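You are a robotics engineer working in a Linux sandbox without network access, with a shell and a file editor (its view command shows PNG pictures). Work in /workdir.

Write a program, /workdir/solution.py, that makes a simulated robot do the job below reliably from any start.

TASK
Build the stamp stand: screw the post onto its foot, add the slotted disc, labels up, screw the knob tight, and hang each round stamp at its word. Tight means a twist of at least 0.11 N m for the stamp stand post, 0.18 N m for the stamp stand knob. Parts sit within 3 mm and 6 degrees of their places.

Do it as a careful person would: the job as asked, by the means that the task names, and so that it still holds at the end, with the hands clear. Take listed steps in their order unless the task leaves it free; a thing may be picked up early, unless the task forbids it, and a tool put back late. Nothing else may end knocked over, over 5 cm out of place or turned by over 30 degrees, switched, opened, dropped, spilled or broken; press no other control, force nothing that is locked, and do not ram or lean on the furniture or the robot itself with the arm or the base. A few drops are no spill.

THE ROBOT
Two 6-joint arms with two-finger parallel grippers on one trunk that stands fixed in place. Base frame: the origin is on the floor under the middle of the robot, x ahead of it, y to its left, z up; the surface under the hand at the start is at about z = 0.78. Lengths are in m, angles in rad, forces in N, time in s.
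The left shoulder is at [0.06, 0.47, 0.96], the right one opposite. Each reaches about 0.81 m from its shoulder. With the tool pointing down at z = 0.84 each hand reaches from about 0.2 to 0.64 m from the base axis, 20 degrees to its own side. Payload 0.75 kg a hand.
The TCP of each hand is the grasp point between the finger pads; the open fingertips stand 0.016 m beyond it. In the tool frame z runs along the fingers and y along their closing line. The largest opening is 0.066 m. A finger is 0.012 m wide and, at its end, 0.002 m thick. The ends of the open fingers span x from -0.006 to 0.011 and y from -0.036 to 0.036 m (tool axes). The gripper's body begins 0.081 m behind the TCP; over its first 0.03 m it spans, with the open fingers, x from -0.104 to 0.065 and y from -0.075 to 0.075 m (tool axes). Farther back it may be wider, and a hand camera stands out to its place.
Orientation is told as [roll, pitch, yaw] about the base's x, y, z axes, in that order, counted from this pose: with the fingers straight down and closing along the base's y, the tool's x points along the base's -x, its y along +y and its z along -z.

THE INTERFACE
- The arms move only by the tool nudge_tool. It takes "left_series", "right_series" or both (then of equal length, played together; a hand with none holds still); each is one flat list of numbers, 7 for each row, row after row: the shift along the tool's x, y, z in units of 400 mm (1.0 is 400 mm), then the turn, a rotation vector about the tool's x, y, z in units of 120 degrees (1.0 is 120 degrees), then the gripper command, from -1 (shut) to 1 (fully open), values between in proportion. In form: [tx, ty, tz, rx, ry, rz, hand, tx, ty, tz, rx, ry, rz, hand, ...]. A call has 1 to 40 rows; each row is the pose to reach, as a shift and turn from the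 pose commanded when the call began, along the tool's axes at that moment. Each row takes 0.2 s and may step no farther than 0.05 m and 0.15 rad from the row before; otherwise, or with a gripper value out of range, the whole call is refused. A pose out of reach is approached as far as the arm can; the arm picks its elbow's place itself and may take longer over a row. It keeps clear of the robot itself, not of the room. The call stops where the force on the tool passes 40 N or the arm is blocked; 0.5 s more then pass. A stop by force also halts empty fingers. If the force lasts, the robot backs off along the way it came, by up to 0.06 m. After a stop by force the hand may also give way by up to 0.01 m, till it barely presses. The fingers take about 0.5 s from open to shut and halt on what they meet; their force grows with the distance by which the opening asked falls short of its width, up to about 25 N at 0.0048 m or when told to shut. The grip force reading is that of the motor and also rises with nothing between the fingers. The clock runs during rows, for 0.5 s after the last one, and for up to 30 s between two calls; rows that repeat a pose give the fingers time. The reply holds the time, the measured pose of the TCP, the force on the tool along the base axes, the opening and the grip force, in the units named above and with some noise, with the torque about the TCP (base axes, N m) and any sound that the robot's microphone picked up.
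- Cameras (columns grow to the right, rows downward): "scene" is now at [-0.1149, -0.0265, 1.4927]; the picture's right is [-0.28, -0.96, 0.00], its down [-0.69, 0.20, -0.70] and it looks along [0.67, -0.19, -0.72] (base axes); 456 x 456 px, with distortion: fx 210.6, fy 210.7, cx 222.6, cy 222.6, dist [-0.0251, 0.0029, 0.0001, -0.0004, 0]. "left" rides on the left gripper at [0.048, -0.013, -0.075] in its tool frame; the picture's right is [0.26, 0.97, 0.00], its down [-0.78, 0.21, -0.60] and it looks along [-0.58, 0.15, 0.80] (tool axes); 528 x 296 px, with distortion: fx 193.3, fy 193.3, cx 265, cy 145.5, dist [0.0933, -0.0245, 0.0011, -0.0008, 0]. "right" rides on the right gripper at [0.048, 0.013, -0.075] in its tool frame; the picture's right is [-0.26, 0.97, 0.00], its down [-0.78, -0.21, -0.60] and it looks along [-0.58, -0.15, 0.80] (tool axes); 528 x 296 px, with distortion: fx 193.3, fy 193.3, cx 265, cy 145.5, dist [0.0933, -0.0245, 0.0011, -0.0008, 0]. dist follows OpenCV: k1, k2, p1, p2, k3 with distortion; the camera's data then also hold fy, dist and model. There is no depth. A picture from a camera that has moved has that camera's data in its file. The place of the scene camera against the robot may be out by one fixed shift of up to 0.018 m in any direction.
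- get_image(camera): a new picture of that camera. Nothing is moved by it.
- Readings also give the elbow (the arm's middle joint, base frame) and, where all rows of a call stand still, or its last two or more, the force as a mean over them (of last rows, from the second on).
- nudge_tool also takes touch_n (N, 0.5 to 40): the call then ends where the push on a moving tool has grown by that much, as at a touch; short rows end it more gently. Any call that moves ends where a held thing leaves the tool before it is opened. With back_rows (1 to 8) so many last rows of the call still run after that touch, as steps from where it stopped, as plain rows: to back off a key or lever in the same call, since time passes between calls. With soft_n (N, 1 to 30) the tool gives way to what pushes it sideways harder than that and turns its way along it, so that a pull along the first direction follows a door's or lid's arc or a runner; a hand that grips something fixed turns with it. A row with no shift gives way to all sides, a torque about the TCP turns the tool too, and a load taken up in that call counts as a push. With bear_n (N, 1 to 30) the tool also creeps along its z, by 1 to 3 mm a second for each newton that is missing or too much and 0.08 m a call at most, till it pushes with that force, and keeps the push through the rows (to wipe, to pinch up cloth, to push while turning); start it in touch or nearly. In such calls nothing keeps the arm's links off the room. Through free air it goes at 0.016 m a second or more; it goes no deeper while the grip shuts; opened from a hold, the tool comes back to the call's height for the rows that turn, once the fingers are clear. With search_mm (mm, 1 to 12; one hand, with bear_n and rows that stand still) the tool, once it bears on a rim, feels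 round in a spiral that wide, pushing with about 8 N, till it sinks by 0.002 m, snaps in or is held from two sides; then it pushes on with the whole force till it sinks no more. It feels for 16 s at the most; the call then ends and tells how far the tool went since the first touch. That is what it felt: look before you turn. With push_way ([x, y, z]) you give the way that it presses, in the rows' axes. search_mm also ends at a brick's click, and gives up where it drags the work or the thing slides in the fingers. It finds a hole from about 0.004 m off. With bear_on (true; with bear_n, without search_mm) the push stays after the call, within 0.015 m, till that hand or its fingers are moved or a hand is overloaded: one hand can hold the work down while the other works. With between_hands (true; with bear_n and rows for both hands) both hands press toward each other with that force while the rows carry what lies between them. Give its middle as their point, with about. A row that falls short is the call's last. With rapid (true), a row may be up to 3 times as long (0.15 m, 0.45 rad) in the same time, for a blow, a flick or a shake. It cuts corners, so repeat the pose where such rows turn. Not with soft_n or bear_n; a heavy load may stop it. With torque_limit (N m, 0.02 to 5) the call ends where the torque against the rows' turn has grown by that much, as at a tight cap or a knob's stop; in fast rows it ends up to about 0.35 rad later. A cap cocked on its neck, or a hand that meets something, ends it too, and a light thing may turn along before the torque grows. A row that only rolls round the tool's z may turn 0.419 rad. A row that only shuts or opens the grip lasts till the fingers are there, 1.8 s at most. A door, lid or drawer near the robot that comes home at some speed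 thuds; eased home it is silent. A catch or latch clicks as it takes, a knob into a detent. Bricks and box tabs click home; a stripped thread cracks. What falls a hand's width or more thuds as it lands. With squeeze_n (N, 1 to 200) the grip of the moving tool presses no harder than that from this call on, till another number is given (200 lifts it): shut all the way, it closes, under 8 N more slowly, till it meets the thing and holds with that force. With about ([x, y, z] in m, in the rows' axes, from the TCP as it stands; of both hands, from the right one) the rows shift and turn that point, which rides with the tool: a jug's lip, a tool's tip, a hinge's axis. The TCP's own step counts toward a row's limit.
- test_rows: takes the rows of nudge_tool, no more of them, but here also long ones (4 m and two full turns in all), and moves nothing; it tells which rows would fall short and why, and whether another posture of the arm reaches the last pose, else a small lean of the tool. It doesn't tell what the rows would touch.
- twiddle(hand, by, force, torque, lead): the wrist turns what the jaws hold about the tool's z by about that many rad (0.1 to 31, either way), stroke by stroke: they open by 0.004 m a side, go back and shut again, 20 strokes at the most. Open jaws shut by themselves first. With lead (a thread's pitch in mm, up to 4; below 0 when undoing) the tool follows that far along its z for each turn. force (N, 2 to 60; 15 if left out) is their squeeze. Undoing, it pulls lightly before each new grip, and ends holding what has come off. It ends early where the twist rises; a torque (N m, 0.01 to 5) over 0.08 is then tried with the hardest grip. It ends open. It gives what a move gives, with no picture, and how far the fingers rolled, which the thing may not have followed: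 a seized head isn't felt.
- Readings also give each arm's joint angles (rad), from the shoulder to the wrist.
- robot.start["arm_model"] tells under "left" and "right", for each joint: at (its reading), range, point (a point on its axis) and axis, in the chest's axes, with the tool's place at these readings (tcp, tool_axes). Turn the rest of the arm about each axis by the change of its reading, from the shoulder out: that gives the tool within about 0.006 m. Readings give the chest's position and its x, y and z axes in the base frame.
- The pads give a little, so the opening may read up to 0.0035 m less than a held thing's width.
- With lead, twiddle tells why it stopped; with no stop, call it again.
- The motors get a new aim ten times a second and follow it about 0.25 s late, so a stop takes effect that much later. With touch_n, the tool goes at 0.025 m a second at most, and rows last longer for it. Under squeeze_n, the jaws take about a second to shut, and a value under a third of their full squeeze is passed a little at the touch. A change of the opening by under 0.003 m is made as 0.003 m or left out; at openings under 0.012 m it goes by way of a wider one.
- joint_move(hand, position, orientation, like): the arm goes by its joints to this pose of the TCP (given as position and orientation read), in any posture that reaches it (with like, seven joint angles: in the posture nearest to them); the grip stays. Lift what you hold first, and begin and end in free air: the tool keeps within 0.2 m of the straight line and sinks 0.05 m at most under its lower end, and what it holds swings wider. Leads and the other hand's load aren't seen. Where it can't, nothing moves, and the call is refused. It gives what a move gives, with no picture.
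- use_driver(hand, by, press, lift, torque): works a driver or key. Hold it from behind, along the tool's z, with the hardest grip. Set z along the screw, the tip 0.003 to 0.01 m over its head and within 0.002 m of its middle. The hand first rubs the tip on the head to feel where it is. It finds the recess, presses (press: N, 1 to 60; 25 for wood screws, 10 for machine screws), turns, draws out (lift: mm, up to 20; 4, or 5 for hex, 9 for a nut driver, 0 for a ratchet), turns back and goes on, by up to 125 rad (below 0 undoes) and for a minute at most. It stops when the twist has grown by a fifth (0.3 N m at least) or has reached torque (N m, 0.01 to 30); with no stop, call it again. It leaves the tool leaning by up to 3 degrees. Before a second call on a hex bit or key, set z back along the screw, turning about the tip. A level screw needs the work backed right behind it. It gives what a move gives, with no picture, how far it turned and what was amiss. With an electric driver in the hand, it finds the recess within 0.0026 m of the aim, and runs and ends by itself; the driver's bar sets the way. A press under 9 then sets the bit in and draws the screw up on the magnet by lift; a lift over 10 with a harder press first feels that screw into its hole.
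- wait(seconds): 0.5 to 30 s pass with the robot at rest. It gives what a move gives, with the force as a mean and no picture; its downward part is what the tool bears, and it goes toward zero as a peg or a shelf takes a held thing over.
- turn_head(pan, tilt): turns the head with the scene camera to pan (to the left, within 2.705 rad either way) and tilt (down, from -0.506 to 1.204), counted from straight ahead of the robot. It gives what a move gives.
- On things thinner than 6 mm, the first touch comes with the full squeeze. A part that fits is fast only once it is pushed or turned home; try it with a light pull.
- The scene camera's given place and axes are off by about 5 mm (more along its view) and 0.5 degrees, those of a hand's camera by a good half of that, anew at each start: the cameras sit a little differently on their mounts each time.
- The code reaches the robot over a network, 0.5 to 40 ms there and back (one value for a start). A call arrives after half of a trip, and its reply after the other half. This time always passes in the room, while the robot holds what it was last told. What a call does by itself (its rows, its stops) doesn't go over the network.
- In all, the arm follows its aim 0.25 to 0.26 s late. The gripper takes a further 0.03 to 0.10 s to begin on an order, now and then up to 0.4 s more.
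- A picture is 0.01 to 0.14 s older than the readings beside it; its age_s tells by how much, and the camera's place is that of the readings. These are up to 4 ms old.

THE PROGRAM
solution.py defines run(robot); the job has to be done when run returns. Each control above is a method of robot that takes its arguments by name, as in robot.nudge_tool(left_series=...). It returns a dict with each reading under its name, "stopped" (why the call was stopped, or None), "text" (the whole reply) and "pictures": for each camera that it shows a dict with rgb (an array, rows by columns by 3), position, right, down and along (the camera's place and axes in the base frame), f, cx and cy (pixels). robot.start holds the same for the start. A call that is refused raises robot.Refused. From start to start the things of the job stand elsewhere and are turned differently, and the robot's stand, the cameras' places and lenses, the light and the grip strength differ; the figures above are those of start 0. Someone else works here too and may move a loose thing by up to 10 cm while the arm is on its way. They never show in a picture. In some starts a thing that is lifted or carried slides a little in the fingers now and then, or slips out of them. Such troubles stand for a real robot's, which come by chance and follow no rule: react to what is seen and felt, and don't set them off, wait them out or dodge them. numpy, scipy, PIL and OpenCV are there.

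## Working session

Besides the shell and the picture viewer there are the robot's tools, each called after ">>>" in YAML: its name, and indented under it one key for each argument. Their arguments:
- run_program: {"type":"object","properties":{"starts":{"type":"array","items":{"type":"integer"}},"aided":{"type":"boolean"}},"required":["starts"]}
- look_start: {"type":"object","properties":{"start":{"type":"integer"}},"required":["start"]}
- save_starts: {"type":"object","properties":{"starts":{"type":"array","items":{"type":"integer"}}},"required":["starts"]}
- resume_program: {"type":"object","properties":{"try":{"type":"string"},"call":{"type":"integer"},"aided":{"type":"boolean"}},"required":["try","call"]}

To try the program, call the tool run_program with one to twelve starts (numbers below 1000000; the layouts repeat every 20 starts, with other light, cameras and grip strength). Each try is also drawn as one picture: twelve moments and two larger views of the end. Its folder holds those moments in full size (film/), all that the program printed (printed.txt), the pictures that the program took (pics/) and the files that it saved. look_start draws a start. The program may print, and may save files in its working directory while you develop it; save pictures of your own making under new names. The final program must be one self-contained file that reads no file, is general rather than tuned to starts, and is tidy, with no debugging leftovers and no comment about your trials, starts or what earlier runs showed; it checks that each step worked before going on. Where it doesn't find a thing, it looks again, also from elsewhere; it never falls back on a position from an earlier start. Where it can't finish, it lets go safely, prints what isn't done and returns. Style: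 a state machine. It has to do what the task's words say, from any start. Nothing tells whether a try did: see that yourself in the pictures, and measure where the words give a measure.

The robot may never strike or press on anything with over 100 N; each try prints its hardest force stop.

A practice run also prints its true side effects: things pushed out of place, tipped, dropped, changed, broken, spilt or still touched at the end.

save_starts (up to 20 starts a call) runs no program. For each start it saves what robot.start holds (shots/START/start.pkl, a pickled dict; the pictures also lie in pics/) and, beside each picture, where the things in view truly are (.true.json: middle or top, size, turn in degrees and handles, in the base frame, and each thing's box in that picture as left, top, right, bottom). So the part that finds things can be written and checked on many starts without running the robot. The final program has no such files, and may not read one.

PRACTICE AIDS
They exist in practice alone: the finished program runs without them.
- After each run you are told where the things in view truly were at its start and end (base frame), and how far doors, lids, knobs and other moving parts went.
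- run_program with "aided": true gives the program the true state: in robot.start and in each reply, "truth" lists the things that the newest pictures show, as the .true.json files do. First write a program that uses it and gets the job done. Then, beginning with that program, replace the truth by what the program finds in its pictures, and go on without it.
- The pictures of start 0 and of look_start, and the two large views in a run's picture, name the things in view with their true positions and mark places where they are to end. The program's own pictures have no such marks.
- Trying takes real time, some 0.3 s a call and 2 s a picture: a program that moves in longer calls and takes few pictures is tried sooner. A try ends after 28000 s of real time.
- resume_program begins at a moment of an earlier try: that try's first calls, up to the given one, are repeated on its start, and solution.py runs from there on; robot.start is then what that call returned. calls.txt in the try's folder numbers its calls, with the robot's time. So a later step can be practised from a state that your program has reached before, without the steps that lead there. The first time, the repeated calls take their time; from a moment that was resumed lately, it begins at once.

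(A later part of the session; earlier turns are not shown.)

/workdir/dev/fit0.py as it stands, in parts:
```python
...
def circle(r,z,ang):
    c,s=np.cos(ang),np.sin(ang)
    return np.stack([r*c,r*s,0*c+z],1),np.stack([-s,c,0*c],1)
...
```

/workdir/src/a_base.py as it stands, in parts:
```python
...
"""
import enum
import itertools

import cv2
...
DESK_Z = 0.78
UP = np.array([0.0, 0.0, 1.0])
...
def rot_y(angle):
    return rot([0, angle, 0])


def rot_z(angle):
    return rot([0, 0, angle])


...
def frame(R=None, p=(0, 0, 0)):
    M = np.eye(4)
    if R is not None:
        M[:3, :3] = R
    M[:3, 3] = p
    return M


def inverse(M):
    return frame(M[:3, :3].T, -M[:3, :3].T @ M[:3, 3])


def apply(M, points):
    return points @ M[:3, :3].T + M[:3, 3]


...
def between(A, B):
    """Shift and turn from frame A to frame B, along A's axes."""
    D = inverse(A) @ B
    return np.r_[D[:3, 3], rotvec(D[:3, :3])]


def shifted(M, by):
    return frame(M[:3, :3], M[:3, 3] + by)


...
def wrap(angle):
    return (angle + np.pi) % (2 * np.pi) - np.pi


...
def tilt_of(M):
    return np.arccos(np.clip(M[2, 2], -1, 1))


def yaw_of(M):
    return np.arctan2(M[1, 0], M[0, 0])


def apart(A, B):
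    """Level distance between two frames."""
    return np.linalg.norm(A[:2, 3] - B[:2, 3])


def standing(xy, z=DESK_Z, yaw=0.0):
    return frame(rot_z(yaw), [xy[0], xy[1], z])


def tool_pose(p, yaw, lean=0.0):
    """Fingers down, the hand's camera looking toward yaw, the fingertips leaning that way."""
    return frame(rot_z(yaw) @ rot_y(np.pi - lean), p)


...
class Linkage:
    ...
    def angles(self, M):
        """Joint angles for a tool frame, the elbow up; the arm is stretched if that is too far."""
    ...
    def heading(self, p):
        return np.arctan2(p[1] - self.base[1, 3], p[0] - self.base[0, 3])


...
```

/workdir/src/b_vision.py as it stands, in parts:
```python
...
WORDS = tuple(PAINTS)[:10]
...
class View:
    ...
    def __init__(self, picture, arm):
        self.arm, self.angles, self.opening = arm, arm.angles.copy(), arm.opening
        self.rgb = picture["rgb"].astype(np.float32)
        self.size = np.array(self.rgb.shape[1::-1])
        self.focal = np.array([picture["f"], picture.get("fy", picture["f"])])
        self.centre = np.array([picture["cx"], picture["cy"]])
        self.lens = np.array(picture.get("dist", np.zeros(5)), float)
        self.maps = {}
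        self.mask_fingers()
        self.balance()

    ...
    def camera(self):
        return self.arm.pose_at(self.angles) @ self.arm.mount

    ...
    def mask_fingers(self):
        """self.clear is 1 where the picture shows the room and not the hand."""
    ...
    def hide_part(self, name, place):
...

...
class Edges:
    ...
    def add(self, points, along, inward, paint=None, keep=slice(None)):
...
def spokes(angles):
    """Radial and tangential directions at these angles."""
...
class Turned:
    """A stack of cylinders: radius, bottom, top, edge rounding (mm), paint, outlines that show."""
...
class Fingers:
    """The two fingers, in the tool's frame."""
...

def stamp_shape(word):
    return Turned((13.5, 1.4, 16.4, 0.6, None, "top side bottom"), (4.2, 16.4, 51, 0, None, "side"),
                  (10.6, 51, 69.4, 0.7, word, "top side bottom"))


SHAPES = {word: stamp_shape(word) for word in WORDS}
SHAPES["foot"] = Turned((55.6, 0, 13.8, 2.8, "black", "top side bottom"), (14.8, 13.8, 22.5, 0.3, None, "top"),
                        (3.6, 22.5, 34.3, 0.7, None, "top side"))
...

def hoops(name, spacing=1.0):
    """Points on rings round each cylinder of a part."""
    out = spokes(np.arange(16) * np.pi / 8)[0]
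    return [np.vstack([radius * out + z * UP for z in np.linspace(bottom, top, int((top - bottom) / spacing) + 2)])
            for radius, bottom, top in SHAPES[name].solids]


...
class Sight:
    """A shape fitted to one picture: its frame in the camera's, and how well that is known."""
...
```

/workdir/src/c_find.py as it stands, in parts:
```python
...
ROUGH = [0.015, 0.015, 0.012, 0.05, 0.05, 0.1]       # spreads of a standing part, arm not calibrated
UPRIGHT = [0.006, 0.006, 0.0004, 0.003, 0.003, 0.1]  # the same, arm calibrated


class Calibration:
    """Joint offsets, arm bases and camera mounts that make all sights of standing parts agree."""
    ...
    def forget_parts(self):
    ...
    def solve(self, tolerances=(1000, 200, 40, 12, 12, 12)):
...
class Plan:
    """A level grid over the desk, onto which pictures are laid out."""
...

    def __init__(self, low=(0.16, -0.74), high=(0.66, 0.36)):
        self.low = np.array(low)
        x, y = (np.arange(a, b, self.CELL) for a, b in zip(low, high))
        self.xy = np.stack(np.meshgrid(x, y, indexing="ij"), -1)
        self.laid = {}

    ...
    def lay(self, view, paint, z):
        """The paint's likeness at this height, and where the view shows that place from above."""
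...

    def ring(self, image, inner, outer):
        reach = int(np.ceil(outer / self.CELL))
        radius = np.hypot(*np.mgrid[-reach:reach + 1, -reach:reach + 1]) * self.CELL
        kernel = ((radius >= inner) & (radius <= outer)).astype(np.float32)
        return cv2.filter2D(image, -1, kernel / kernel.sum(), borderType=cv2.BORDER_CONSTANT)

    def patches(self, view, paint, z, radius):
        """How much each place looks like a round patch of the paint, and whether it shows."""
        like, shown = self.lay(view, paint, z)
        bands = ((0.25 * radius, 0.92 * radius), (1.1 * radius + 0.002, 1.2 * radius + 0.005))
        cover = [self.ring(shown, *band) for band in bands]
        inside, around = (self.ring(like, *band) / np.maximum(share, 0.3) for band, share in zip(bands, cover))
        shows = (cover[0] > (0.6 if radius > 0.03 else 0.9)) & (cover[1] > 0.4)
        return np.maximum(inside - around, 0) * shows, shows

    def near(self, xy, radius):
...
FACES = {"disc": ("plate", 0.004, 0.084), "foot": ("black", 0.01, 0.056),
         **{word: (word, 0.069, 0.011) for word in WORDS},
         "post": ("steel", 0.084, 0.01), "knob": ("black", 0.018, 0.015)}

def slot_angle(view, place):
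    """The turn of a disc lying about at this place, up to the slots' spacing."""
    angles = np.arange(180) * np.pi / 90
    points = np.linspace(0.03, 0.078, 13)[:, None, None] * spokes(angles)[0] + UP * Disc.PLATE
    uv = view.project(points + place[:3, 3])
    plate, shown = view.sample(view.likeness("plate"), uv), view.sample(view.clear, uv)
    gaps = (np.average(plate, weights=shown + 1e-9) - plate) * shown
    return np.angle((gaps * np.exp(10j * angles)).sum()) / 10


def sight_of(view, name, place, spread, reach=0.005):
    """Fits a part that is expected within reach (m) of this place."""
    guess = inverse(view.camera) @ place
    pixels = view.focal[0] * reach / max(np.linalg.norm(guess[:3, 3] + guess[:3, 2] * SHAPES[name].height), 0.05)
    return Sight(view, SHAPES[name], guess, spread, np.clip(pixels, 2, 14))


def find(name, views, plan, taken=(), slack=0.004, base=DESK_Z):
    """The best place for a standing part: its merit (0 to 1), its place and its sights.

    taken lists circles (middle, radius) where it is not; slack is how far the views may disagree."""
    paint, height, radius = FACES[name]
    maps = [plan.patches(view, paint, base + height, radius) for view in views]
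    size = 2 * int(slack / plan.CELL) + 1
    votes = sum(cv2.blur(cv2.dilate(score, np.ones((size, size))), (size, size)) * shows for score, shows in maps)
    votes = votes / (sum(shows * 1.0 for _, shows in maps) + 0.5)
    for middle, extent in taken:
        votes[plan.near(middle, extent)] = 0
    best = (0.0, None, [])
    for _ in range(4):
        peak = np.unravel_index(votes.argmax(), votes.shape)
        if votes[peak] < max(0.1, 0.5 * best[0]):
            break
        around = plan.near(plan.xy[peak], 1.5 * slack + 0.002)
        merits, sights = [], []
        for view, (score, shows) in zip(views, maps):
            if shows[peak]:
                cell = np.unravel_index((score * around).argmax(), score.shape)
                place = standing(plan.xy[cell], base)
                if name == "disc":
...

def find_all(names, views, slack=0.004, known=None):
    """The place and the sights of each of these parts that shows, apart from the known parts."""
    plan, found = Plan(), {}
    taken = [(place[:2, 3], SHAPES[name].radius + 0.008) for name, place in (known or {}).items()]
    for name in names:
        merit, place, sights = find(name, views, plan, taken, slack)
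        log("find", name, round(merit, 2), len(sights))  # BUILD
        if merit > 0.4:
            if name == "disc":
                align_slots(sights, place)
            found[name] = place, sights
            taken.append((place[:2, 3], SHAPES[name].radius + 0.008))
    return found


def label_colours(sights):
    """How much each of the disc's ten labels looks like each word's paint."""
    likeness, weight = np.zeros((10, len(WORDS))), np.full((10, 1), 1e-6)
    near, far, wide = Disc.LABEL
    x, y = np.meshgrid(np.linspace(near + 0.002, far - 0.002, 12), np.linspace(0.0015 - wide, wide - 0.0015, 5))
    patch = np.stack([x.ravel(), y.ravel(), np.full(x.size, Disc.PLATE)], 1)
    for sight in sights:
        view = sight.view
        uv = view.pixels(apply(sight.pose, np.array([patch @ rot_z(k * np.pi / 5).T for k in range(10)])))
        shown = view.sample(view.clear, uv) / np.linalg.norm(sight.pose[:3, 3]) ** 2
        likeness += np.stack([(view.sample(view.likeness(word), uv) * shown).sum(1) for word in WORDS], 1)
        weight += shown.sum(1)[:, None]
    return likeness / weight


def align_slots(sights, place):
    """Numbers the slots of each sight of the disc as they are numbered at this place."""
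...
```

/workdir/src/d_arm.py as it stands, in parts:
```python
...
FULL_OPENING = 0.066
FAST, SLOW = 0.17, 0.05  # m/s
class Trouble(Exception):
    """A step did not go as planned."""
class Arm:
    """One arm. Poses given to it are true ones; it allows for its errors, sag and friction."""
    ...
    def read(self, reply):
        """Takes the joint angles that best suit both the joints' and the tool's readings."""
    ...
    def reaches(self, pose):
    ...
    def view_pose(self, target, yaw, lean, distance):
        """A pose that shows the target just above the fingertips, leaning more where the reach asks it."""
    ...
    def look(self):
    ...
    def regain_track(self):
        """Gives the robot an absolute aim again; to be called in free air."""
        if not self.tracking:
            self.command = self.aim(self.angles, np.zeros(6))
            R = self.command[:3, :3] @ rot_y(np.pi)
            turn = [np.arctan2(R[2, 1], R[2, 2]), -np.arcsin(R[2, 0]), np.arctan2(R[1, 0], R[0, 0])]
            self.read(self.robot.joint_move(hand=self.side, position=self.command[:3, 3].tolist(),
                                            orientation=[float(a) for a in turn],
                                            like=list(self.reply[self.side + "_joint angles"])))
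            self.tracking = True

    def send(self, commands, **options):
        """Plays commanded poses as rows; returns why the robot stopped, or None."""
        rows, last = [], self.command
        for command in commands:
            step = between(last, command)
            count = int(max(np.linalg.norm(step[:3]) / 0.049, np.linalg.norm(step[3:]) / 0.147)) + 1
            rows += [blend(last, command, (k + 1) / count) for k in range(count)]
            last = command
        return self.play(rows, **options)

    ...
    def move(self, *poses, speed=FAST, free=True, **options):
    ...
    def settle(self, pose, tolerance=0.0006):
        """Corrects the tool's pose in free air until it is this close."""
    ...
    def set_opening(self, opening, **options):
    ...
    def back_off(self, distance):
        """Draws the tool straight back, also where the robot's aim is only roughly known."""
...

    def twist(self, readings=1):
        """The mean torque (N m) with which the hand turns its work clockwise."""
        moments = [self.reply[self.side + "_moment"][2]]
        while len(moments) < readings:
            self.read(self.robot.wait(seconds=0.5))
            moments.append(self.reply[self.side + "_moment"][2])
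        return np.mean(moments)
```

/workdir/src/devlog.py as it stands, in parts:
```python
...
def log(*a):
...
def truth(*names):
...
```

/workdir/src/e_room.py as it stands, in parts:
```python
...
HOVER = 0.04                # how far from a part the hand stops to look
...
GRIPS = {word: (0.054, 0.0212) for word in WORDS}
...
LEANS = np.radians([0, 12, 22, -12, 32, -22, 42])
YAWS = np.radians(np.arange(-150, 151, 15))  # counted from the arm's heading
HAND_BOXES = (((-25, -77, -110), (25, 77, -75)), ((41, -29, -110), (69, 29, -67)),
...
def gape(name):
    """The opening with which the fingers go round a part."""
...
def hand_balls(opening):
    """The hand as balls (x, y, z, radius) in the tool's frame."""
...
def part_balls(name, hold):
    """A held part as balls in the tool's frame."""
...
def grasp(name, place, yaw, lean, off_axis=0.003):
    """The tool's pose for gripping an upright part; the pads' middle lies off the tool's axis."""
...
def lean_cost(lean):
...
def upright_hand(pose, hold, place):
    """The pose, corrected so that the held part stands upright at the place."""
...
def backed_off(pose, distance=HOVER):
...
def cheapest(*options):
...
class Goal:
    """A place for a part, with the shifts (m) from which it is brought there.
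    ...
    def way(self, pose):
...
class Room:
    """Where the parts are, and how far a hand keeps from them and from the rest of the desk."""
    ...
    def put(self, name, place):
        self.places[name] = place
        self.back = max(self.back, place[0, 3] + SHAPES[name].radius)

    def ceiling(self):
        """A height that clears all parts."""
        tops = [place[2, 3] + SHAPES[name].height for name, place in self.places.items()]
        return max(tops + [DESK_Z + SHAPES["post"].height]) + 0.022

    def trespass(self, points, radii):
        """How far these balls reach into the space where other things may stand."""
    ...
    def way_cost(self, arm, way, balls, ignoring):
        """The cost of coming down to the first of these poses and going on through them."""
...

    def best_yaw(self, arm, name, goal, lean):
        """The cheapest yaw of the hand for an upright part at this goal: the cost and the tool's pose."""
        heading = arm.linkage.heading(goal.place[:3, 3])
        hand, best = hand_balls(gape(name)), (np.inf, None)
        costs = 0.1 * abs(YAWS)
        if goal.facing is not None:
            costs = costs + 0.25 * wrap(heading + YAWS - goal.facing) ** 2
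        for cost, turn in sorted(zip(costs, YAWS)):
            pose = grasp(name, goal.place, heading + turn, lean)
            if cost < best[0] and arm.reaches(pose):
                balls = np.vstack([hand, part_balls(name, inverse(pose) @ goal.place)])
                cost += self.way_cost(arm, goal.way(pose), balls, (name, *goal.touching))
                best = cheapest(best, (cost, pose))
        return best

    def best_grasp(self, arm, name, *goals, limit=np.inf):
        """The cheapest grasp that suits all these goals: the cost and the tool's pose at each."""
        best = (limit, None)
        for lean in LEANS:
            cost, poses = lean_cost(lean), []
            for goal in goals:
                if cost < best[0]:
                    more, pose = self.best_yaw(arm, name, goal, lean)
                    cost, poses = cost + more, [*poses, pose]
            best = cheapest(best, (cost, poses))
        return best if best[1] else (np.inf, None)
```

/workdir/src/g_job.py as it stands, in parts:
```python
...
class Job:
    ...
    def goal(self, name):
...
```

View /workdir/v/a.png

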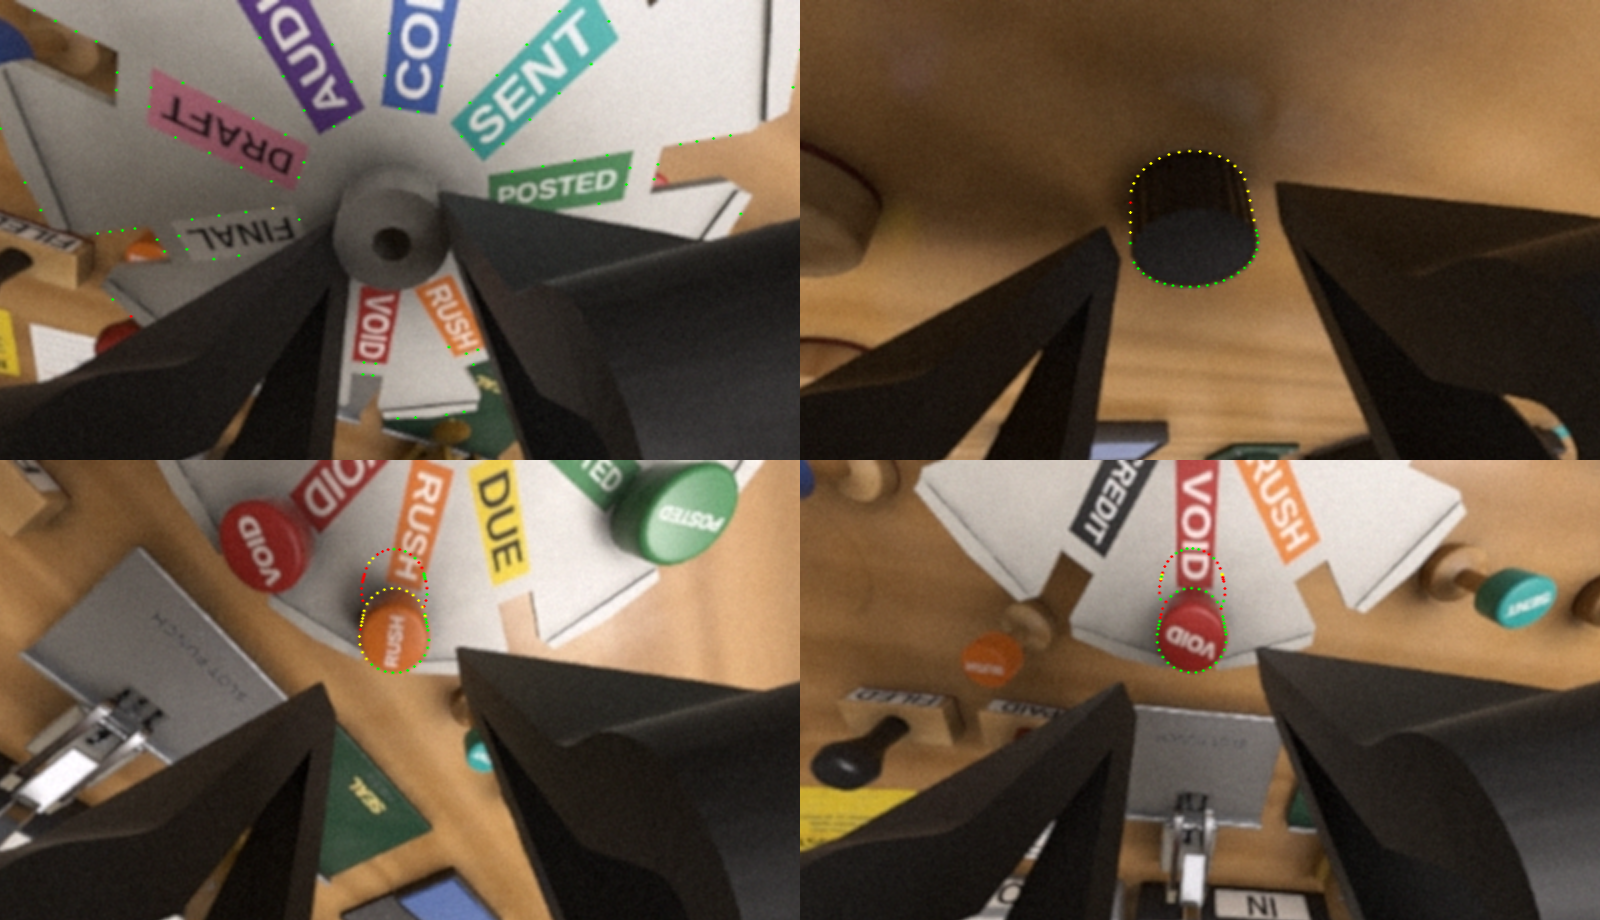

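```bash
cd /workdir/src; cp -r /workdir/src /workdir/dev/src_v13; python3 - <<'EOF'
s=open('a_base.py').read()
s=s.replace("import enum\nimport itertools\n","import collections\nimport enum\nimport itertools\n")
open('a_base.py','w').write(s)

s=open('b_vision.py').read()
old=s[s.index("def stamp_shape(word)"):s.index('SHAPES["foot"]')]
new='''SHAPES = {}
for word in WORDS:
    head = (10.6, 51, 69.4, 0.7, word, "top side bottom")
    SHAPES[word] = Turned((13.5, 1.4, 16.4, 0.6, None, "top side bottom"), (4.2, 16.4, 51, 0, None, "side"), head)
    SHAPES[word + " head"] = Turned(head)
'''
new='''def stamp_head(word):
    return 10.6, 51, 69.4, 0.7, word, "top side bottom"


STAMP_BODY = (13.5, 1.4, 16.4, 0.6, None, "top side bottom"), (4.2, 16.4, 51, 0, None, "side")
SHAPES = {word: Turned(*STAMP_BODY, stamp_head(word)) for word in WORDS}
HEADS = {word: Turned(stamp_head(word)) for word in WORDS}  # what shows of a stamp that hangs
'''
s=s.replace(old,new)
s=s.replace('''def hoops(name, spacing=1.0):''','''def lies(place):
    return tilt_of(place) > 0.8


def hangs(name, place):
    return name in WORDS and not lies(place) and place[2, 3] > DESK_Z + 0.04


def footprint(name, place):
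    """The middle and the radius of the circle that a part covers on the desk."""
    half = place[:2, 2] * SHAPES[name].height / 2
    return place[:2, 3] + half, SHAPES[name].radius + np.linalg.norm(half)


def hoops(name, spacing=1.0):''')
open('b_vision.py','w').write(s)

s=open('c_find.py').read()
s=s.replace('''UPRIGHT = [0.006, 0.006, 0.0004, 0.003, 0.003, 0.1]  # the same, arm calibrated
''','''UPRIGHT = [0.006, 0.006, 0.0004, 0.003, 0.003, 0.1]  # the same, arm calibrated
LYING = [0.001, 0.005, 0.005, 0.1, 0.01, 0.01]       # of a lying part, whose x axis points down
''')
s=s.replace("low=(0.16, -0.74), high=(0.66, 0.36)","low=(0.14, -0.82), high=(0.66, 0.42)")
old=s[s.index("    def ring(self"):s.index("    def patches(self")]
new='''    def mean_over(self, image, reach, shape):
        """The image's mean over a shape laid round each cell; shape(x, y) tells which offsets are in it."""
        cells = int(np.ceil(reach / self.CELL))
        kernel = shape(*np.mgrid[-cells:cells + 1, -cells:cells + 1] * self.CELL).astype(np.float32)
        return cv2.filter2D(image, -1, kernel / kernel.sum(), borderType=cv2.BORDER_CONSTANT)

    def ring(self, image, inner, outer):
        return self.mean_over(image, outer, lambda x, y: (np.hypot(x, y) >= inner) & (np.hypot(x, y) <= outer))

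    def bars(self, image, azimuth, radius, length):
        """How much each place looks like the middle of a lying cylinder."""
        def outside(x, y):
            along, across = x * np.cos(azimuth) + y * np.sin(azimuth), y * np.cos(azimuth) - x * np.sin(azimuth)
            return np.maximum(abs(along) - length / 2, abs(across) - radius)
        reach = np.hypot(length / 2 + 0.008, radius + 0.008)
        return (self.mean_over(image, reach, lambda x, y: outside(x, y) < -0.001)
                - self.mean_over(image, reach, lambda x, y: abs(outside(x, y) - 0.0055) < 0.0025))

'''
s=s.replace(old,new)
old=s[s.index("def sight_of(view"):s.index("def find(name")]
new='''def sight_of(view, name, place, spread, reach=0.005):
    """Fits a part that is expected within reach (m) of this place."""
    guess, shape = inverse(view.camera) @ place, HEADS[name] if hangs(name, place) else SHAPES[name]
    pixels = view.focal[0] * reach / max(np.linalg.norm(guess[:3, 3] + guess[:3, 2] * shape.height), 0.05)
    return Sight(view, shape, guess, spread, np.clip(pixels, 2, 14))


def best_sight(view, name, places, spread, reach):
    """The best fit of a part from these guesses, the likeliest first; a disc is also tried turned."""
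    turns = np.array([0, 1, -1, 2, -2, 3, -3, 4, -4, 5]) * np.pi / 50 if name == "disc" else [0]
    sights = []
    for place, turn in itertools.product(places, turns):
        sights.append(sight_of(view, name, place @ frame(rot_z(turn)), spread, reach))
        if sights[-1].support > (0.8 if name == "disc" else 0.7):
            break
    return max(sights, key=lambda sight: sight.support)


def confirm(name, views, place, spread, reach=0.005):
    """How well the views agree that the part is about at this place (0 to 1), and just where it is."""
    sights = [sight_of(view, name, place, spread, reach) for view in views]
    sights = [sight for sight in sights if sight.count and sight.shown > 0.75]
    if not sights:
        return 0.0, place
    best = max(sights, key=lambda sight: sight.support)
    return sum(sight.support for sight in sights) / (len(sights) + 0.3), best.place


'''
s=s.replace(old,new)
old=s[s.index("def find_all("):s.index("def label_colours")]
new='''def find_all(names, views, slack):
    """The place and the sights of each of these parts that shows."""
    plan, found, taken = Plan(), {}, []
    for name in names:
        merit, place, sights = find(name, views, plan, taken, slack)
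        log("find", name, round(merit, 2), len(sights))  # BUILD
        if merit > CONVINCING:
            if name == "disc":
                align_slots(sights, place)
            found[name] = place, sights
            taken.append((place[:2, 3], SHAPES[name].radius + 0.008))
    return found


def find_lying(name, views, plan, taken):
    """The best place for a stamp, post or knob that lies on its side: its merit and its place."""
    solids = SHAPES[name].solids
    radius, bottom, top = solids[-1] if name in WORDS else solids[0]
    slope = np.arctan2(solids[0][0] - radius, top - solids[0][1])
    laid = [plan.lay(view, FACES[name][0], DESK_Z + radius) for view in views]
    like = sum(like for like, _ in laid) / (sum(shown for _, shown in laid) + 0.3)
    free = ~np.any([plan.near(middle, extent) for middle, extent in taken], axis=0)
    best = (0.0, None)
    for azimuth in np.arange(48) * np.pi / 24:
        votes = plan.bars(like, azimuth, radius, top - bottom) * free
        for _ in range(3):
            peak = np.unravel_index(votes.argmax(), votes.shape)
            share = min(1.0, 0.3 + votes[peak])
            if share < max(0.5, best[0]):
                break
            middle = frame(rot_z(azimuth) @ rot_y(np.pi / 2 + slope), [*plan.xy[peak], DESK_Z + radius])
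            showing = sorted((view for view, (_, shown) in zip(views, laid) if shown[peak] > 0.99),
                             key=lambda view: np.linalg.norm(view.camera[:3, 3] - middle[:3, 3]))
            merit, place = confirm(name, showing[:3], middle @ frame(None, -UP * (bottom + top) / 2), LYING, 0.004)
            best = max(best, (merit * share, place), key=lambda option: option[0])
            votes[plan.near(plan.xy[peak], top - bottom)] = 0
    return best


'''
s=s.replace(old,new)
s=s.replace('''

def slot_angle(view, place):''','''CONVINCING = 0.4  # the merit from which a part counts as found


def slot_angle(view, place):''')
open('c_find.py','w').write(s)

s=open('d_arm.py').read()
old=s[s.index("            self.read(self.robot.joint_move("):s.index("    def send(self")]
new='''            try:
                self.read(self.robot.joint_move(hand=self.side, position=self.command[:3, 3].tolist(),
                                                orientation=[float(a) for a in turn],
                                                like=list(self.reply[self.side + "_joint angles"])))
                self.tracking = True
            except self.robot.Refused as refusal:
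                print(f"The {self.side} arm goes on with a rough aim: {refusal}")

'''
s=s.replace(old,new)
s=s.replace('''    def twist(self, readings=1):
        """The mean torque (N m) with which the hand turns its work clockwise."""
        moments = [self.reply[self.side + "_moment"][2]]
        while len(moments) < readings:
            self.read(self.robot.wait(seconds=0.5))
''','''    def rest(self, seconds):
        self.read(self.robot.wait(seconds=seconds))

    def twist(self, readings=1):
        """The mean torque (N m) with which the hand turns its work clockwise."""
        moments = [self.reply[self.side + "_moment"][2]]
        while len(moments) < readings:
            self.rest(0.5)
''')
open('d_arm.py','w').write(s)

s=open('e_room.py').read()
s=s.replace('''YAWS = np''','''RIGHTING_LEANS = np.radians([42, -42, 52, -52, 62, -62, 72])  # for standing up a part that lies
YAWS = np''')
old=s[s.index("    def best_yaw(self"):s.index("    def best_grasp(self")]
new='''    def best_yaw(self, arm, name, goal, lean):
        """The cheapest turn of the hand round the part's axis at this goal: the cost and the tool's pose."""
        if lies(goal.place):
            options = [(0.0, goal.place @ grasp(name, frame(), np.pi * (lean < 0), lean))]
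        else:
            yaws, costs = arm.linkage.heading(goal.place[:3, 3]) + YAWS, 0.1 * abs(YAWS)
            if goal.facing is not None:
                costs = costs + 0.25 * wrap(yaws - goal.facing) ** 2
            options = ((cost, grasp(name, goal.place, yaw, lean)) for cost, yaw in sorted(zip(costs, yaws)))
        hand, best = hand_balls(gape(name)), (np.inf, None)
        for cost, pose in options:
            if cost >= best[0]:
                break
            if arm.reaches(pose):
                balls = np.vstack([hand, part_balls(name, inverse(pose) @ goal.place)])
                cost += self.way_cost(arm, goal.way(pose), balls, (name, *goal.touching))
                best = cheapest(best, (cost, pose))
        return best

'''
s=s.replace(old,new)
s=s.replace('''        self.back = max(self.back, place[0, 3] + SHAPES[name].radius)

''','''        self.back = max(self.back, place[0, 3] + SHAPES[name].radius)

    def footprints(self, but):
        return [footprint(name, place) for name, place in self.places.items() if name != but]

''')
open('e_room.py','w').write(s)
EOF
cat > f_bench.py <<'EOF'
from e_room import *  # BUILD
# ---------------------------------------------------------------- looking and handling

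# Views of the desk: the place looked at (x, y), and the hand's yaw and lean in degrees.
SURVEY = {
    "left": ((0.25, -0.1, 0, -10), (0.4, 0.0, 0, -10), (0.4, 0.05, 30, -10), (0.55, 0.05, 90, -10),
             (0.4, 0.1, 60, -10), (0.4, 0.08, 10, 20), (0.25, 0.2, -90, -10), (0.35, 0.2, -120, -10)),
    "right": ((0.4, -0.45, -120, -10), (0.45, -0.4, -90, -10), (0.55, -0.05, -90, -10), (0.45, -0.4, -60, -10),
              (0.4, -0.45, -30, -10), (0.4, -0.25, -30, -10), (0.25, -0.1, 0, -10), (0.35, -0.25, 30, 20),
              (0.4, -0.3, 60, -10), (0.35, -0.35, 120, -10), (0.4, -0.35, 150, -10), (0.4, -0.25, 150, -10),
              (0.4, -0.15, 150, -10)),
}
PARKED = {"left": tool_pose((0.27, 0.36, 1.05), -0.4), "right": tool_pose((0.28, -0.48, 1.05), 0.0)}
CLOSE_UP = [0.005, 0.005, 0.0015, 0.01, 0.01, 0.05]
IN_HAND = [0.003, 0.003, 0.003, 0.03, 0.06, 0.05]
PADS = frame(None, (0.003, 0, Fingers.TIP - 0.003))


class Lost(Trouble):
    """A part is not where it was."""

    def __init__(self, name):
        super().__init__(f"the {name} is not where it was")
        self.name = name


class Bench:
    """Both arms at the desk: finding parts, picking them up and setting them down."""

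    def __init__(self, robot):
        self.left, self.right = self.arms = Arm(robot, "left"), Arm(robot, "right")
        self.room = Room()
        self.area = []     # places where parts have stood; the desk between them is free to use
        self.origins = {}  # where each part was last picked up

    # ------------------------------------------------------------ getting about

    def balls(self, arm):
        hand = hand_balls(max(arm.opening, arm.aimed_opening))
        return np.vstack([hand, part_balls(arm.held, arm.hold)]) if arm.held else hand

    def aloft(self, arm, pose):
        return self.room.aloft(pose, self.balls(arm))

    def park(self, arm):
        if apart(arm.pose, PARKED[arm.side]) > 0.03:
            arm.regain_track()
            arm.move(self.aloft(arm, arm.pose), PARKED[arm.side])

    def travel(self, arm, pose):
        """Goes up clear of all parts, across and down to the pose, the other arm out of the way."""
        self.park(self.left if arm is self.right else self.right)
        arm.regain_track()
        arm.move(self.aloft(arm, arm.pose), self.aloft(arm, pose), pose)

    # ------------------------------------------------------------ looking

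    def views(self, arm, outlooks, distance=0.28, z=DESK_Z + 0.03):
        found, hand = [], hand_balls(FULL_OPENING)
        arm.aimed_opening = FULL_OPENING
        for x, y, yaw, lean in outlooks:
            pose = arm.view_pose(np.array([x, y, z]), np.radians(yaw), np.radians(lean), distance)
            if pose is not None and self.area:
                pose = shifted(pose, [-self.room.trespass(apply(pose, hand[:, :3]), hand[:, 3]), 0, 0])
            if pose is not None and arm.reaches(pose):
                self.travel(arm, pose)
                found.append(arm.look())
        return found

    def survey(self):
        return [view for arm in self.arms for view in self.views(arm, SURVEY[arm.side])]

    def views_round(self, middle, radius, distance=0.3, z=DESK_Z + 0.03):
        """Views from four sides of places on a circle."""
        arm = self.left if middle[1] > 0 else self.right
        yaws = arm.linkage.heading(middle) + np.radians([-135, -45, 45, 135])
        return self.views(arm, [(*(middle[:2] + radius * spokes(yaw)[0][:2]), np.degrees(yaw), -10) for yaw in yaws],
                          distance, z)

    def calibrate(self, views):
        """Finds the arms' errors from the fingers and from parts that several views show."""
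        calibration = Calibration(self.arms)
        for arm in self.arms:
            sights = [Sight(view, Fingers(view.opening), inverse(arm.mount), [0.004] * 3 + [0.005] * 3, 20)
                      for view in views if view.arm is arm]
            for sight in sorted(sights, key=lambda sight: -sight.support)[:3]:
                calibration.add(None, sight)
        calibration.solve()
        for view in views:
            view.mask_fingers()
        for names, slack in ((("disc", "foot", *WORDS[:8]), 0.025), (tuple(FACES), 0.004)):
            calibration.forget_parts()
            for name, (place, sights) in find_all(names, views, slack).items():
                calibration.places[name] = place
                for sight in sights:
                    calibration.add(name, sight)
            calibration.solve()
        for name, place in calibration.places.items():
            self.room.put(name, place)
            self.area.append(place[:2, 3])

    def find_on_desk(self, name, views):
        """Looks for a part, standing or lying, apart from all the others; returns its place or None."""
        plan, taken = Plan(), [(middle, radius + 0.004) for middle, radius in self.room.footprints(but=name)]
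        options = [find(name, views, plan, taken)[:2]]
        if name not in ("foot", "disc") and options[0][0] < 0.6:
            options.append(find_lying(name, views, plan, taken))
        merit, place = max(options, key=lambda option: option[0])
        log("refind", name, [(round(m, 2), p is not None and p[:3, 2:].T) for m, p in options], truth(name))  # BUILD
        return place if merit > CONVINCING else None

    def locate(self, view, name, reach=0.005):
        """Corrects a part's place from a picture taken near it."""
        expected = self.room.places[name]
        sight = best_sight(view, name, [expected], LYING if lies(expected) else CLOSE_UP, reach)
        log("locate", name, sight, expected)  # BUILD
        if sight.support < CONVINCING:
            raise Lost(name)
        self.room.places[name] = sight.place if lies(expected) else frame(rot_z(yaw_of(sight.place)), sight.place[:3, 3])
        return self.room.places[name]

    def look_at_held(self, arm):
        """Measures how the part lies in the fingers, where it may have slid or swung; returns the picture."""
        if not self.grips(arm, arm.held):
            raise Trouble(f"the {arm.held} has left the fingers")
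        view = arm.look()
        places = [shifted(arm.pose @ PADS @ frame(rot_y(swing)) @ inverse(PADS) @ arm.hold, -slide * UP)
                  for slide in (0, 0.005, 0.01) for swing in (0, -0.06, 0.06, -0.13, 0.13, -0.22, 0.22)]
        sight = best_sight(view, arm.held, places, IN_HAND, 0.004, whole=True)
        log("held", arm.held, sight, arm.pose @ arm.hold)  # BUILD
        if sight.support > CONVINCING:
            arm.hold = arm.mount @ sight.pose
        view.hide_part(arm.held, arm.pose @ arm.hold)
        return view

    # ------------------------------------------------------------ picking up and setting down

    @staticmethod
    def grips(arm, name):
        return -0.005 < arm.opening - GRIPS[name][1] < 0.002

    def close_on(self, arm, name):
        arm.set_opening(0.0)
        if not self.grips(arm, name):
            log("opening", arm.opening)  # BUILD
            raise Lost(name)

    def grip(self, arm, name, pose):
        """Grips the part as planned, following any small shift of it."""
        planned = inverse(self.room.places[name]) @ pose
        arm.aimed_opening = gape(name)
        self.travel(arm, backed_off(pose))
        pose = self.locate(arm.look(), name) @ planned
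        arm.move(backed_off(pose, HOVER / 2), pose, speed=SLOW)
        arm.settle(self.locate(arm.look(), name, 0.003) @ planned, 0.0012)
        log("grip", name, between(self.room.places[name] @ planned, arm.pose) * 1000, truth(name))  # BUILD
        self.close_on(arm, name)
        self.origins[name] = self.room.places.pop(name)
        arm.held, arm.hold = name, inverse(arm.pose) @ self.origins[name]
        arm.hold[1, 3] = 0.0
        if name != "disc":
            arm.hold = arm.hold @ frame(rot_z(np.arctan2(-arm.hold[1, 0], arm.hold[1, 1])))

    def pick(self, arm, name, pose):
        self.grip(arm, name, pose)
        arm.move(shifted(arm.pose, 0.004 * UP), backed_off(arm.pose), speed=SLOW)

    def let_go(self, arm, place):
        """Opens the fingers round the part, which rests at this place, and draws them back."""
        name, arm.held = arm.held, None
        self.room.places[name] = frame(rot_z(yaw_of(arm.pose @ arm.hold)), place[:3, 3])
        arm.set_opening(gape(name))
        arm.back_off(HOVER)

    def set_down(self, arm, spot, pose):
        """Stands the held part at the spot, the hand turned as in this pose."""
        name = arm.held
        self.travel(arm, backed_off(pose))
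        self.look_at_held(arm)
        pose = upright_hand(pose, arm.hold, spot)
        arm.move(shifted(pose, 0.005 * UP), speed=SLOW)
        arm.move(shifted(pose, -0.001 * UP), speed=SLOW, free=False)
        self.let_go(arm, spot)
        self.locate(arm.look(), name)

    def put_back(self, arm):
        """Stands the held part where it came from, or as near to that as the hand can."""
        name, origin = arm.held, standing(self.origins[arm.held][:2, 3])
        lean = np.arctan2(-arm.hold[0, 2], -arm.hold[2, 2])
        for spot in (origin, *self.free_spots(name, origin)):
            cost, pose = self.room.best_yaw(arm, name, Goal(spot), lean)
            if cost < np.inf:
                return self.set_down(arm, spot, pose)
        raise Trouble(f"there is no room to set down the {name}")

    def free_spots(self, name, here, away_from_stand=0.0):
        """Places within the parts' area where this part could stand, the nearest first."""
        xy = Plan(np.min(self.area, axis=0), np.max(self.area, axis=0)).xy[::8, ::8].reshape(-1, 2)
        circles = [(middle, radius + SHAPES[name].radius + 0.016) for middle, radius in self.room.footprints(but=name)]
        for middle, radius in (*circles, (self.room.places["foot"][:2, 3], away_from_stand)):
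            xy = xy[np.linalg.norm(xy - middle, axis=1) > radius]
        return sorted(map(standing, xy), key=lambda spot: apart(spot, here))

    def plan_shift(self, name, away_from_stand, goal, limit=np.inf):
        """A way for either arm to stand the part where the right hand can take it well for this goal.

        Returns the arm, its poses at both ends and the new place, or None."""
        here, best = self.room.places[name], (limit, None)
        firsts = [(lean_cost(lean) + cost, arm, lean, pose)
                  for arm in self.arms for lean in (RIGHTING_LEANS if lies(here) else LEANS)
                  for cost, pose in [self.room.best_yaw(arm, name, Goal(here), lean)]]
        least, last = cheapest(*firsts)[0], self.room.best_grasp(self.right, name, goal)[0]
        for spot in self.free_spots(name, here, away_from_stand):
            carry = 4 * apart(spot, here)
            if least + carry + last < best[0]:
                onward = self.room.best_grasp(self.right, name, Goal(spot), goal, limit=best[0] - least - carry)[0]
                for first, arm, lean, pose in firsts:
                    if first + carry + onward < best[0]:
                        second, end = self.room.best_yaw(arm, name, Goal(spot), lean)
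                        best = cheapest(best, (first + second + carry + onward, (arm, pose, end, spot)))
        return best[1]

    def shift(self, name, plan):
        arm, pose, end, spot = plan
        log("shift", name, arm.side, spot[:2, 3], 180 - np.degrees(tilt_of(pose)))  # BUILD
        self.pick(arm, name, pose)
        self.set_down(arm, spot, end)
EOF
python3 - <<'EOF'
s=open('/workdir/src/c_find.py').read()
s=s.replace('''def sight_of(view, name, place, spread, reach=0.005):
    """Fits a part that is expected within reach (m) of this place."""
    guess, shape = inverse(view.camera) @ place, HEADS[name] if hangs(name, place) else SHAPES[name]
''','''def sight_of(view, name, place, spread, reach=0.005):
    """Fits a part that is expected within reach (m) of this place."""
    shape = HEADS[name] if hangs(name, place) and view.arm_held != name else SHAPES[name]
    guess = inverse(view.camera) @ place
''').replace("view.arm_held","view.held")
open('/workdir/src/c_find.py','w').write(s)
s=open('/workdir/src/b_vision.py').read()
s=s.replace("self.arm, self.angles, self.opening = arm, arm.angles.copy(), arm.opening","self.arm, self.angles, self.opening, self.held = arm, arm.angles.copy(), arm.opening, arm.held")
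open('/workdir/src/b_vision.py','w').write(s)
s=open('/workdir/src/f_bench.py').read()
s=s.replace(", whole=True","")
open('/workdir/src/f_bench.py','w').write(s)
EOF
```

```text
(no output)
```

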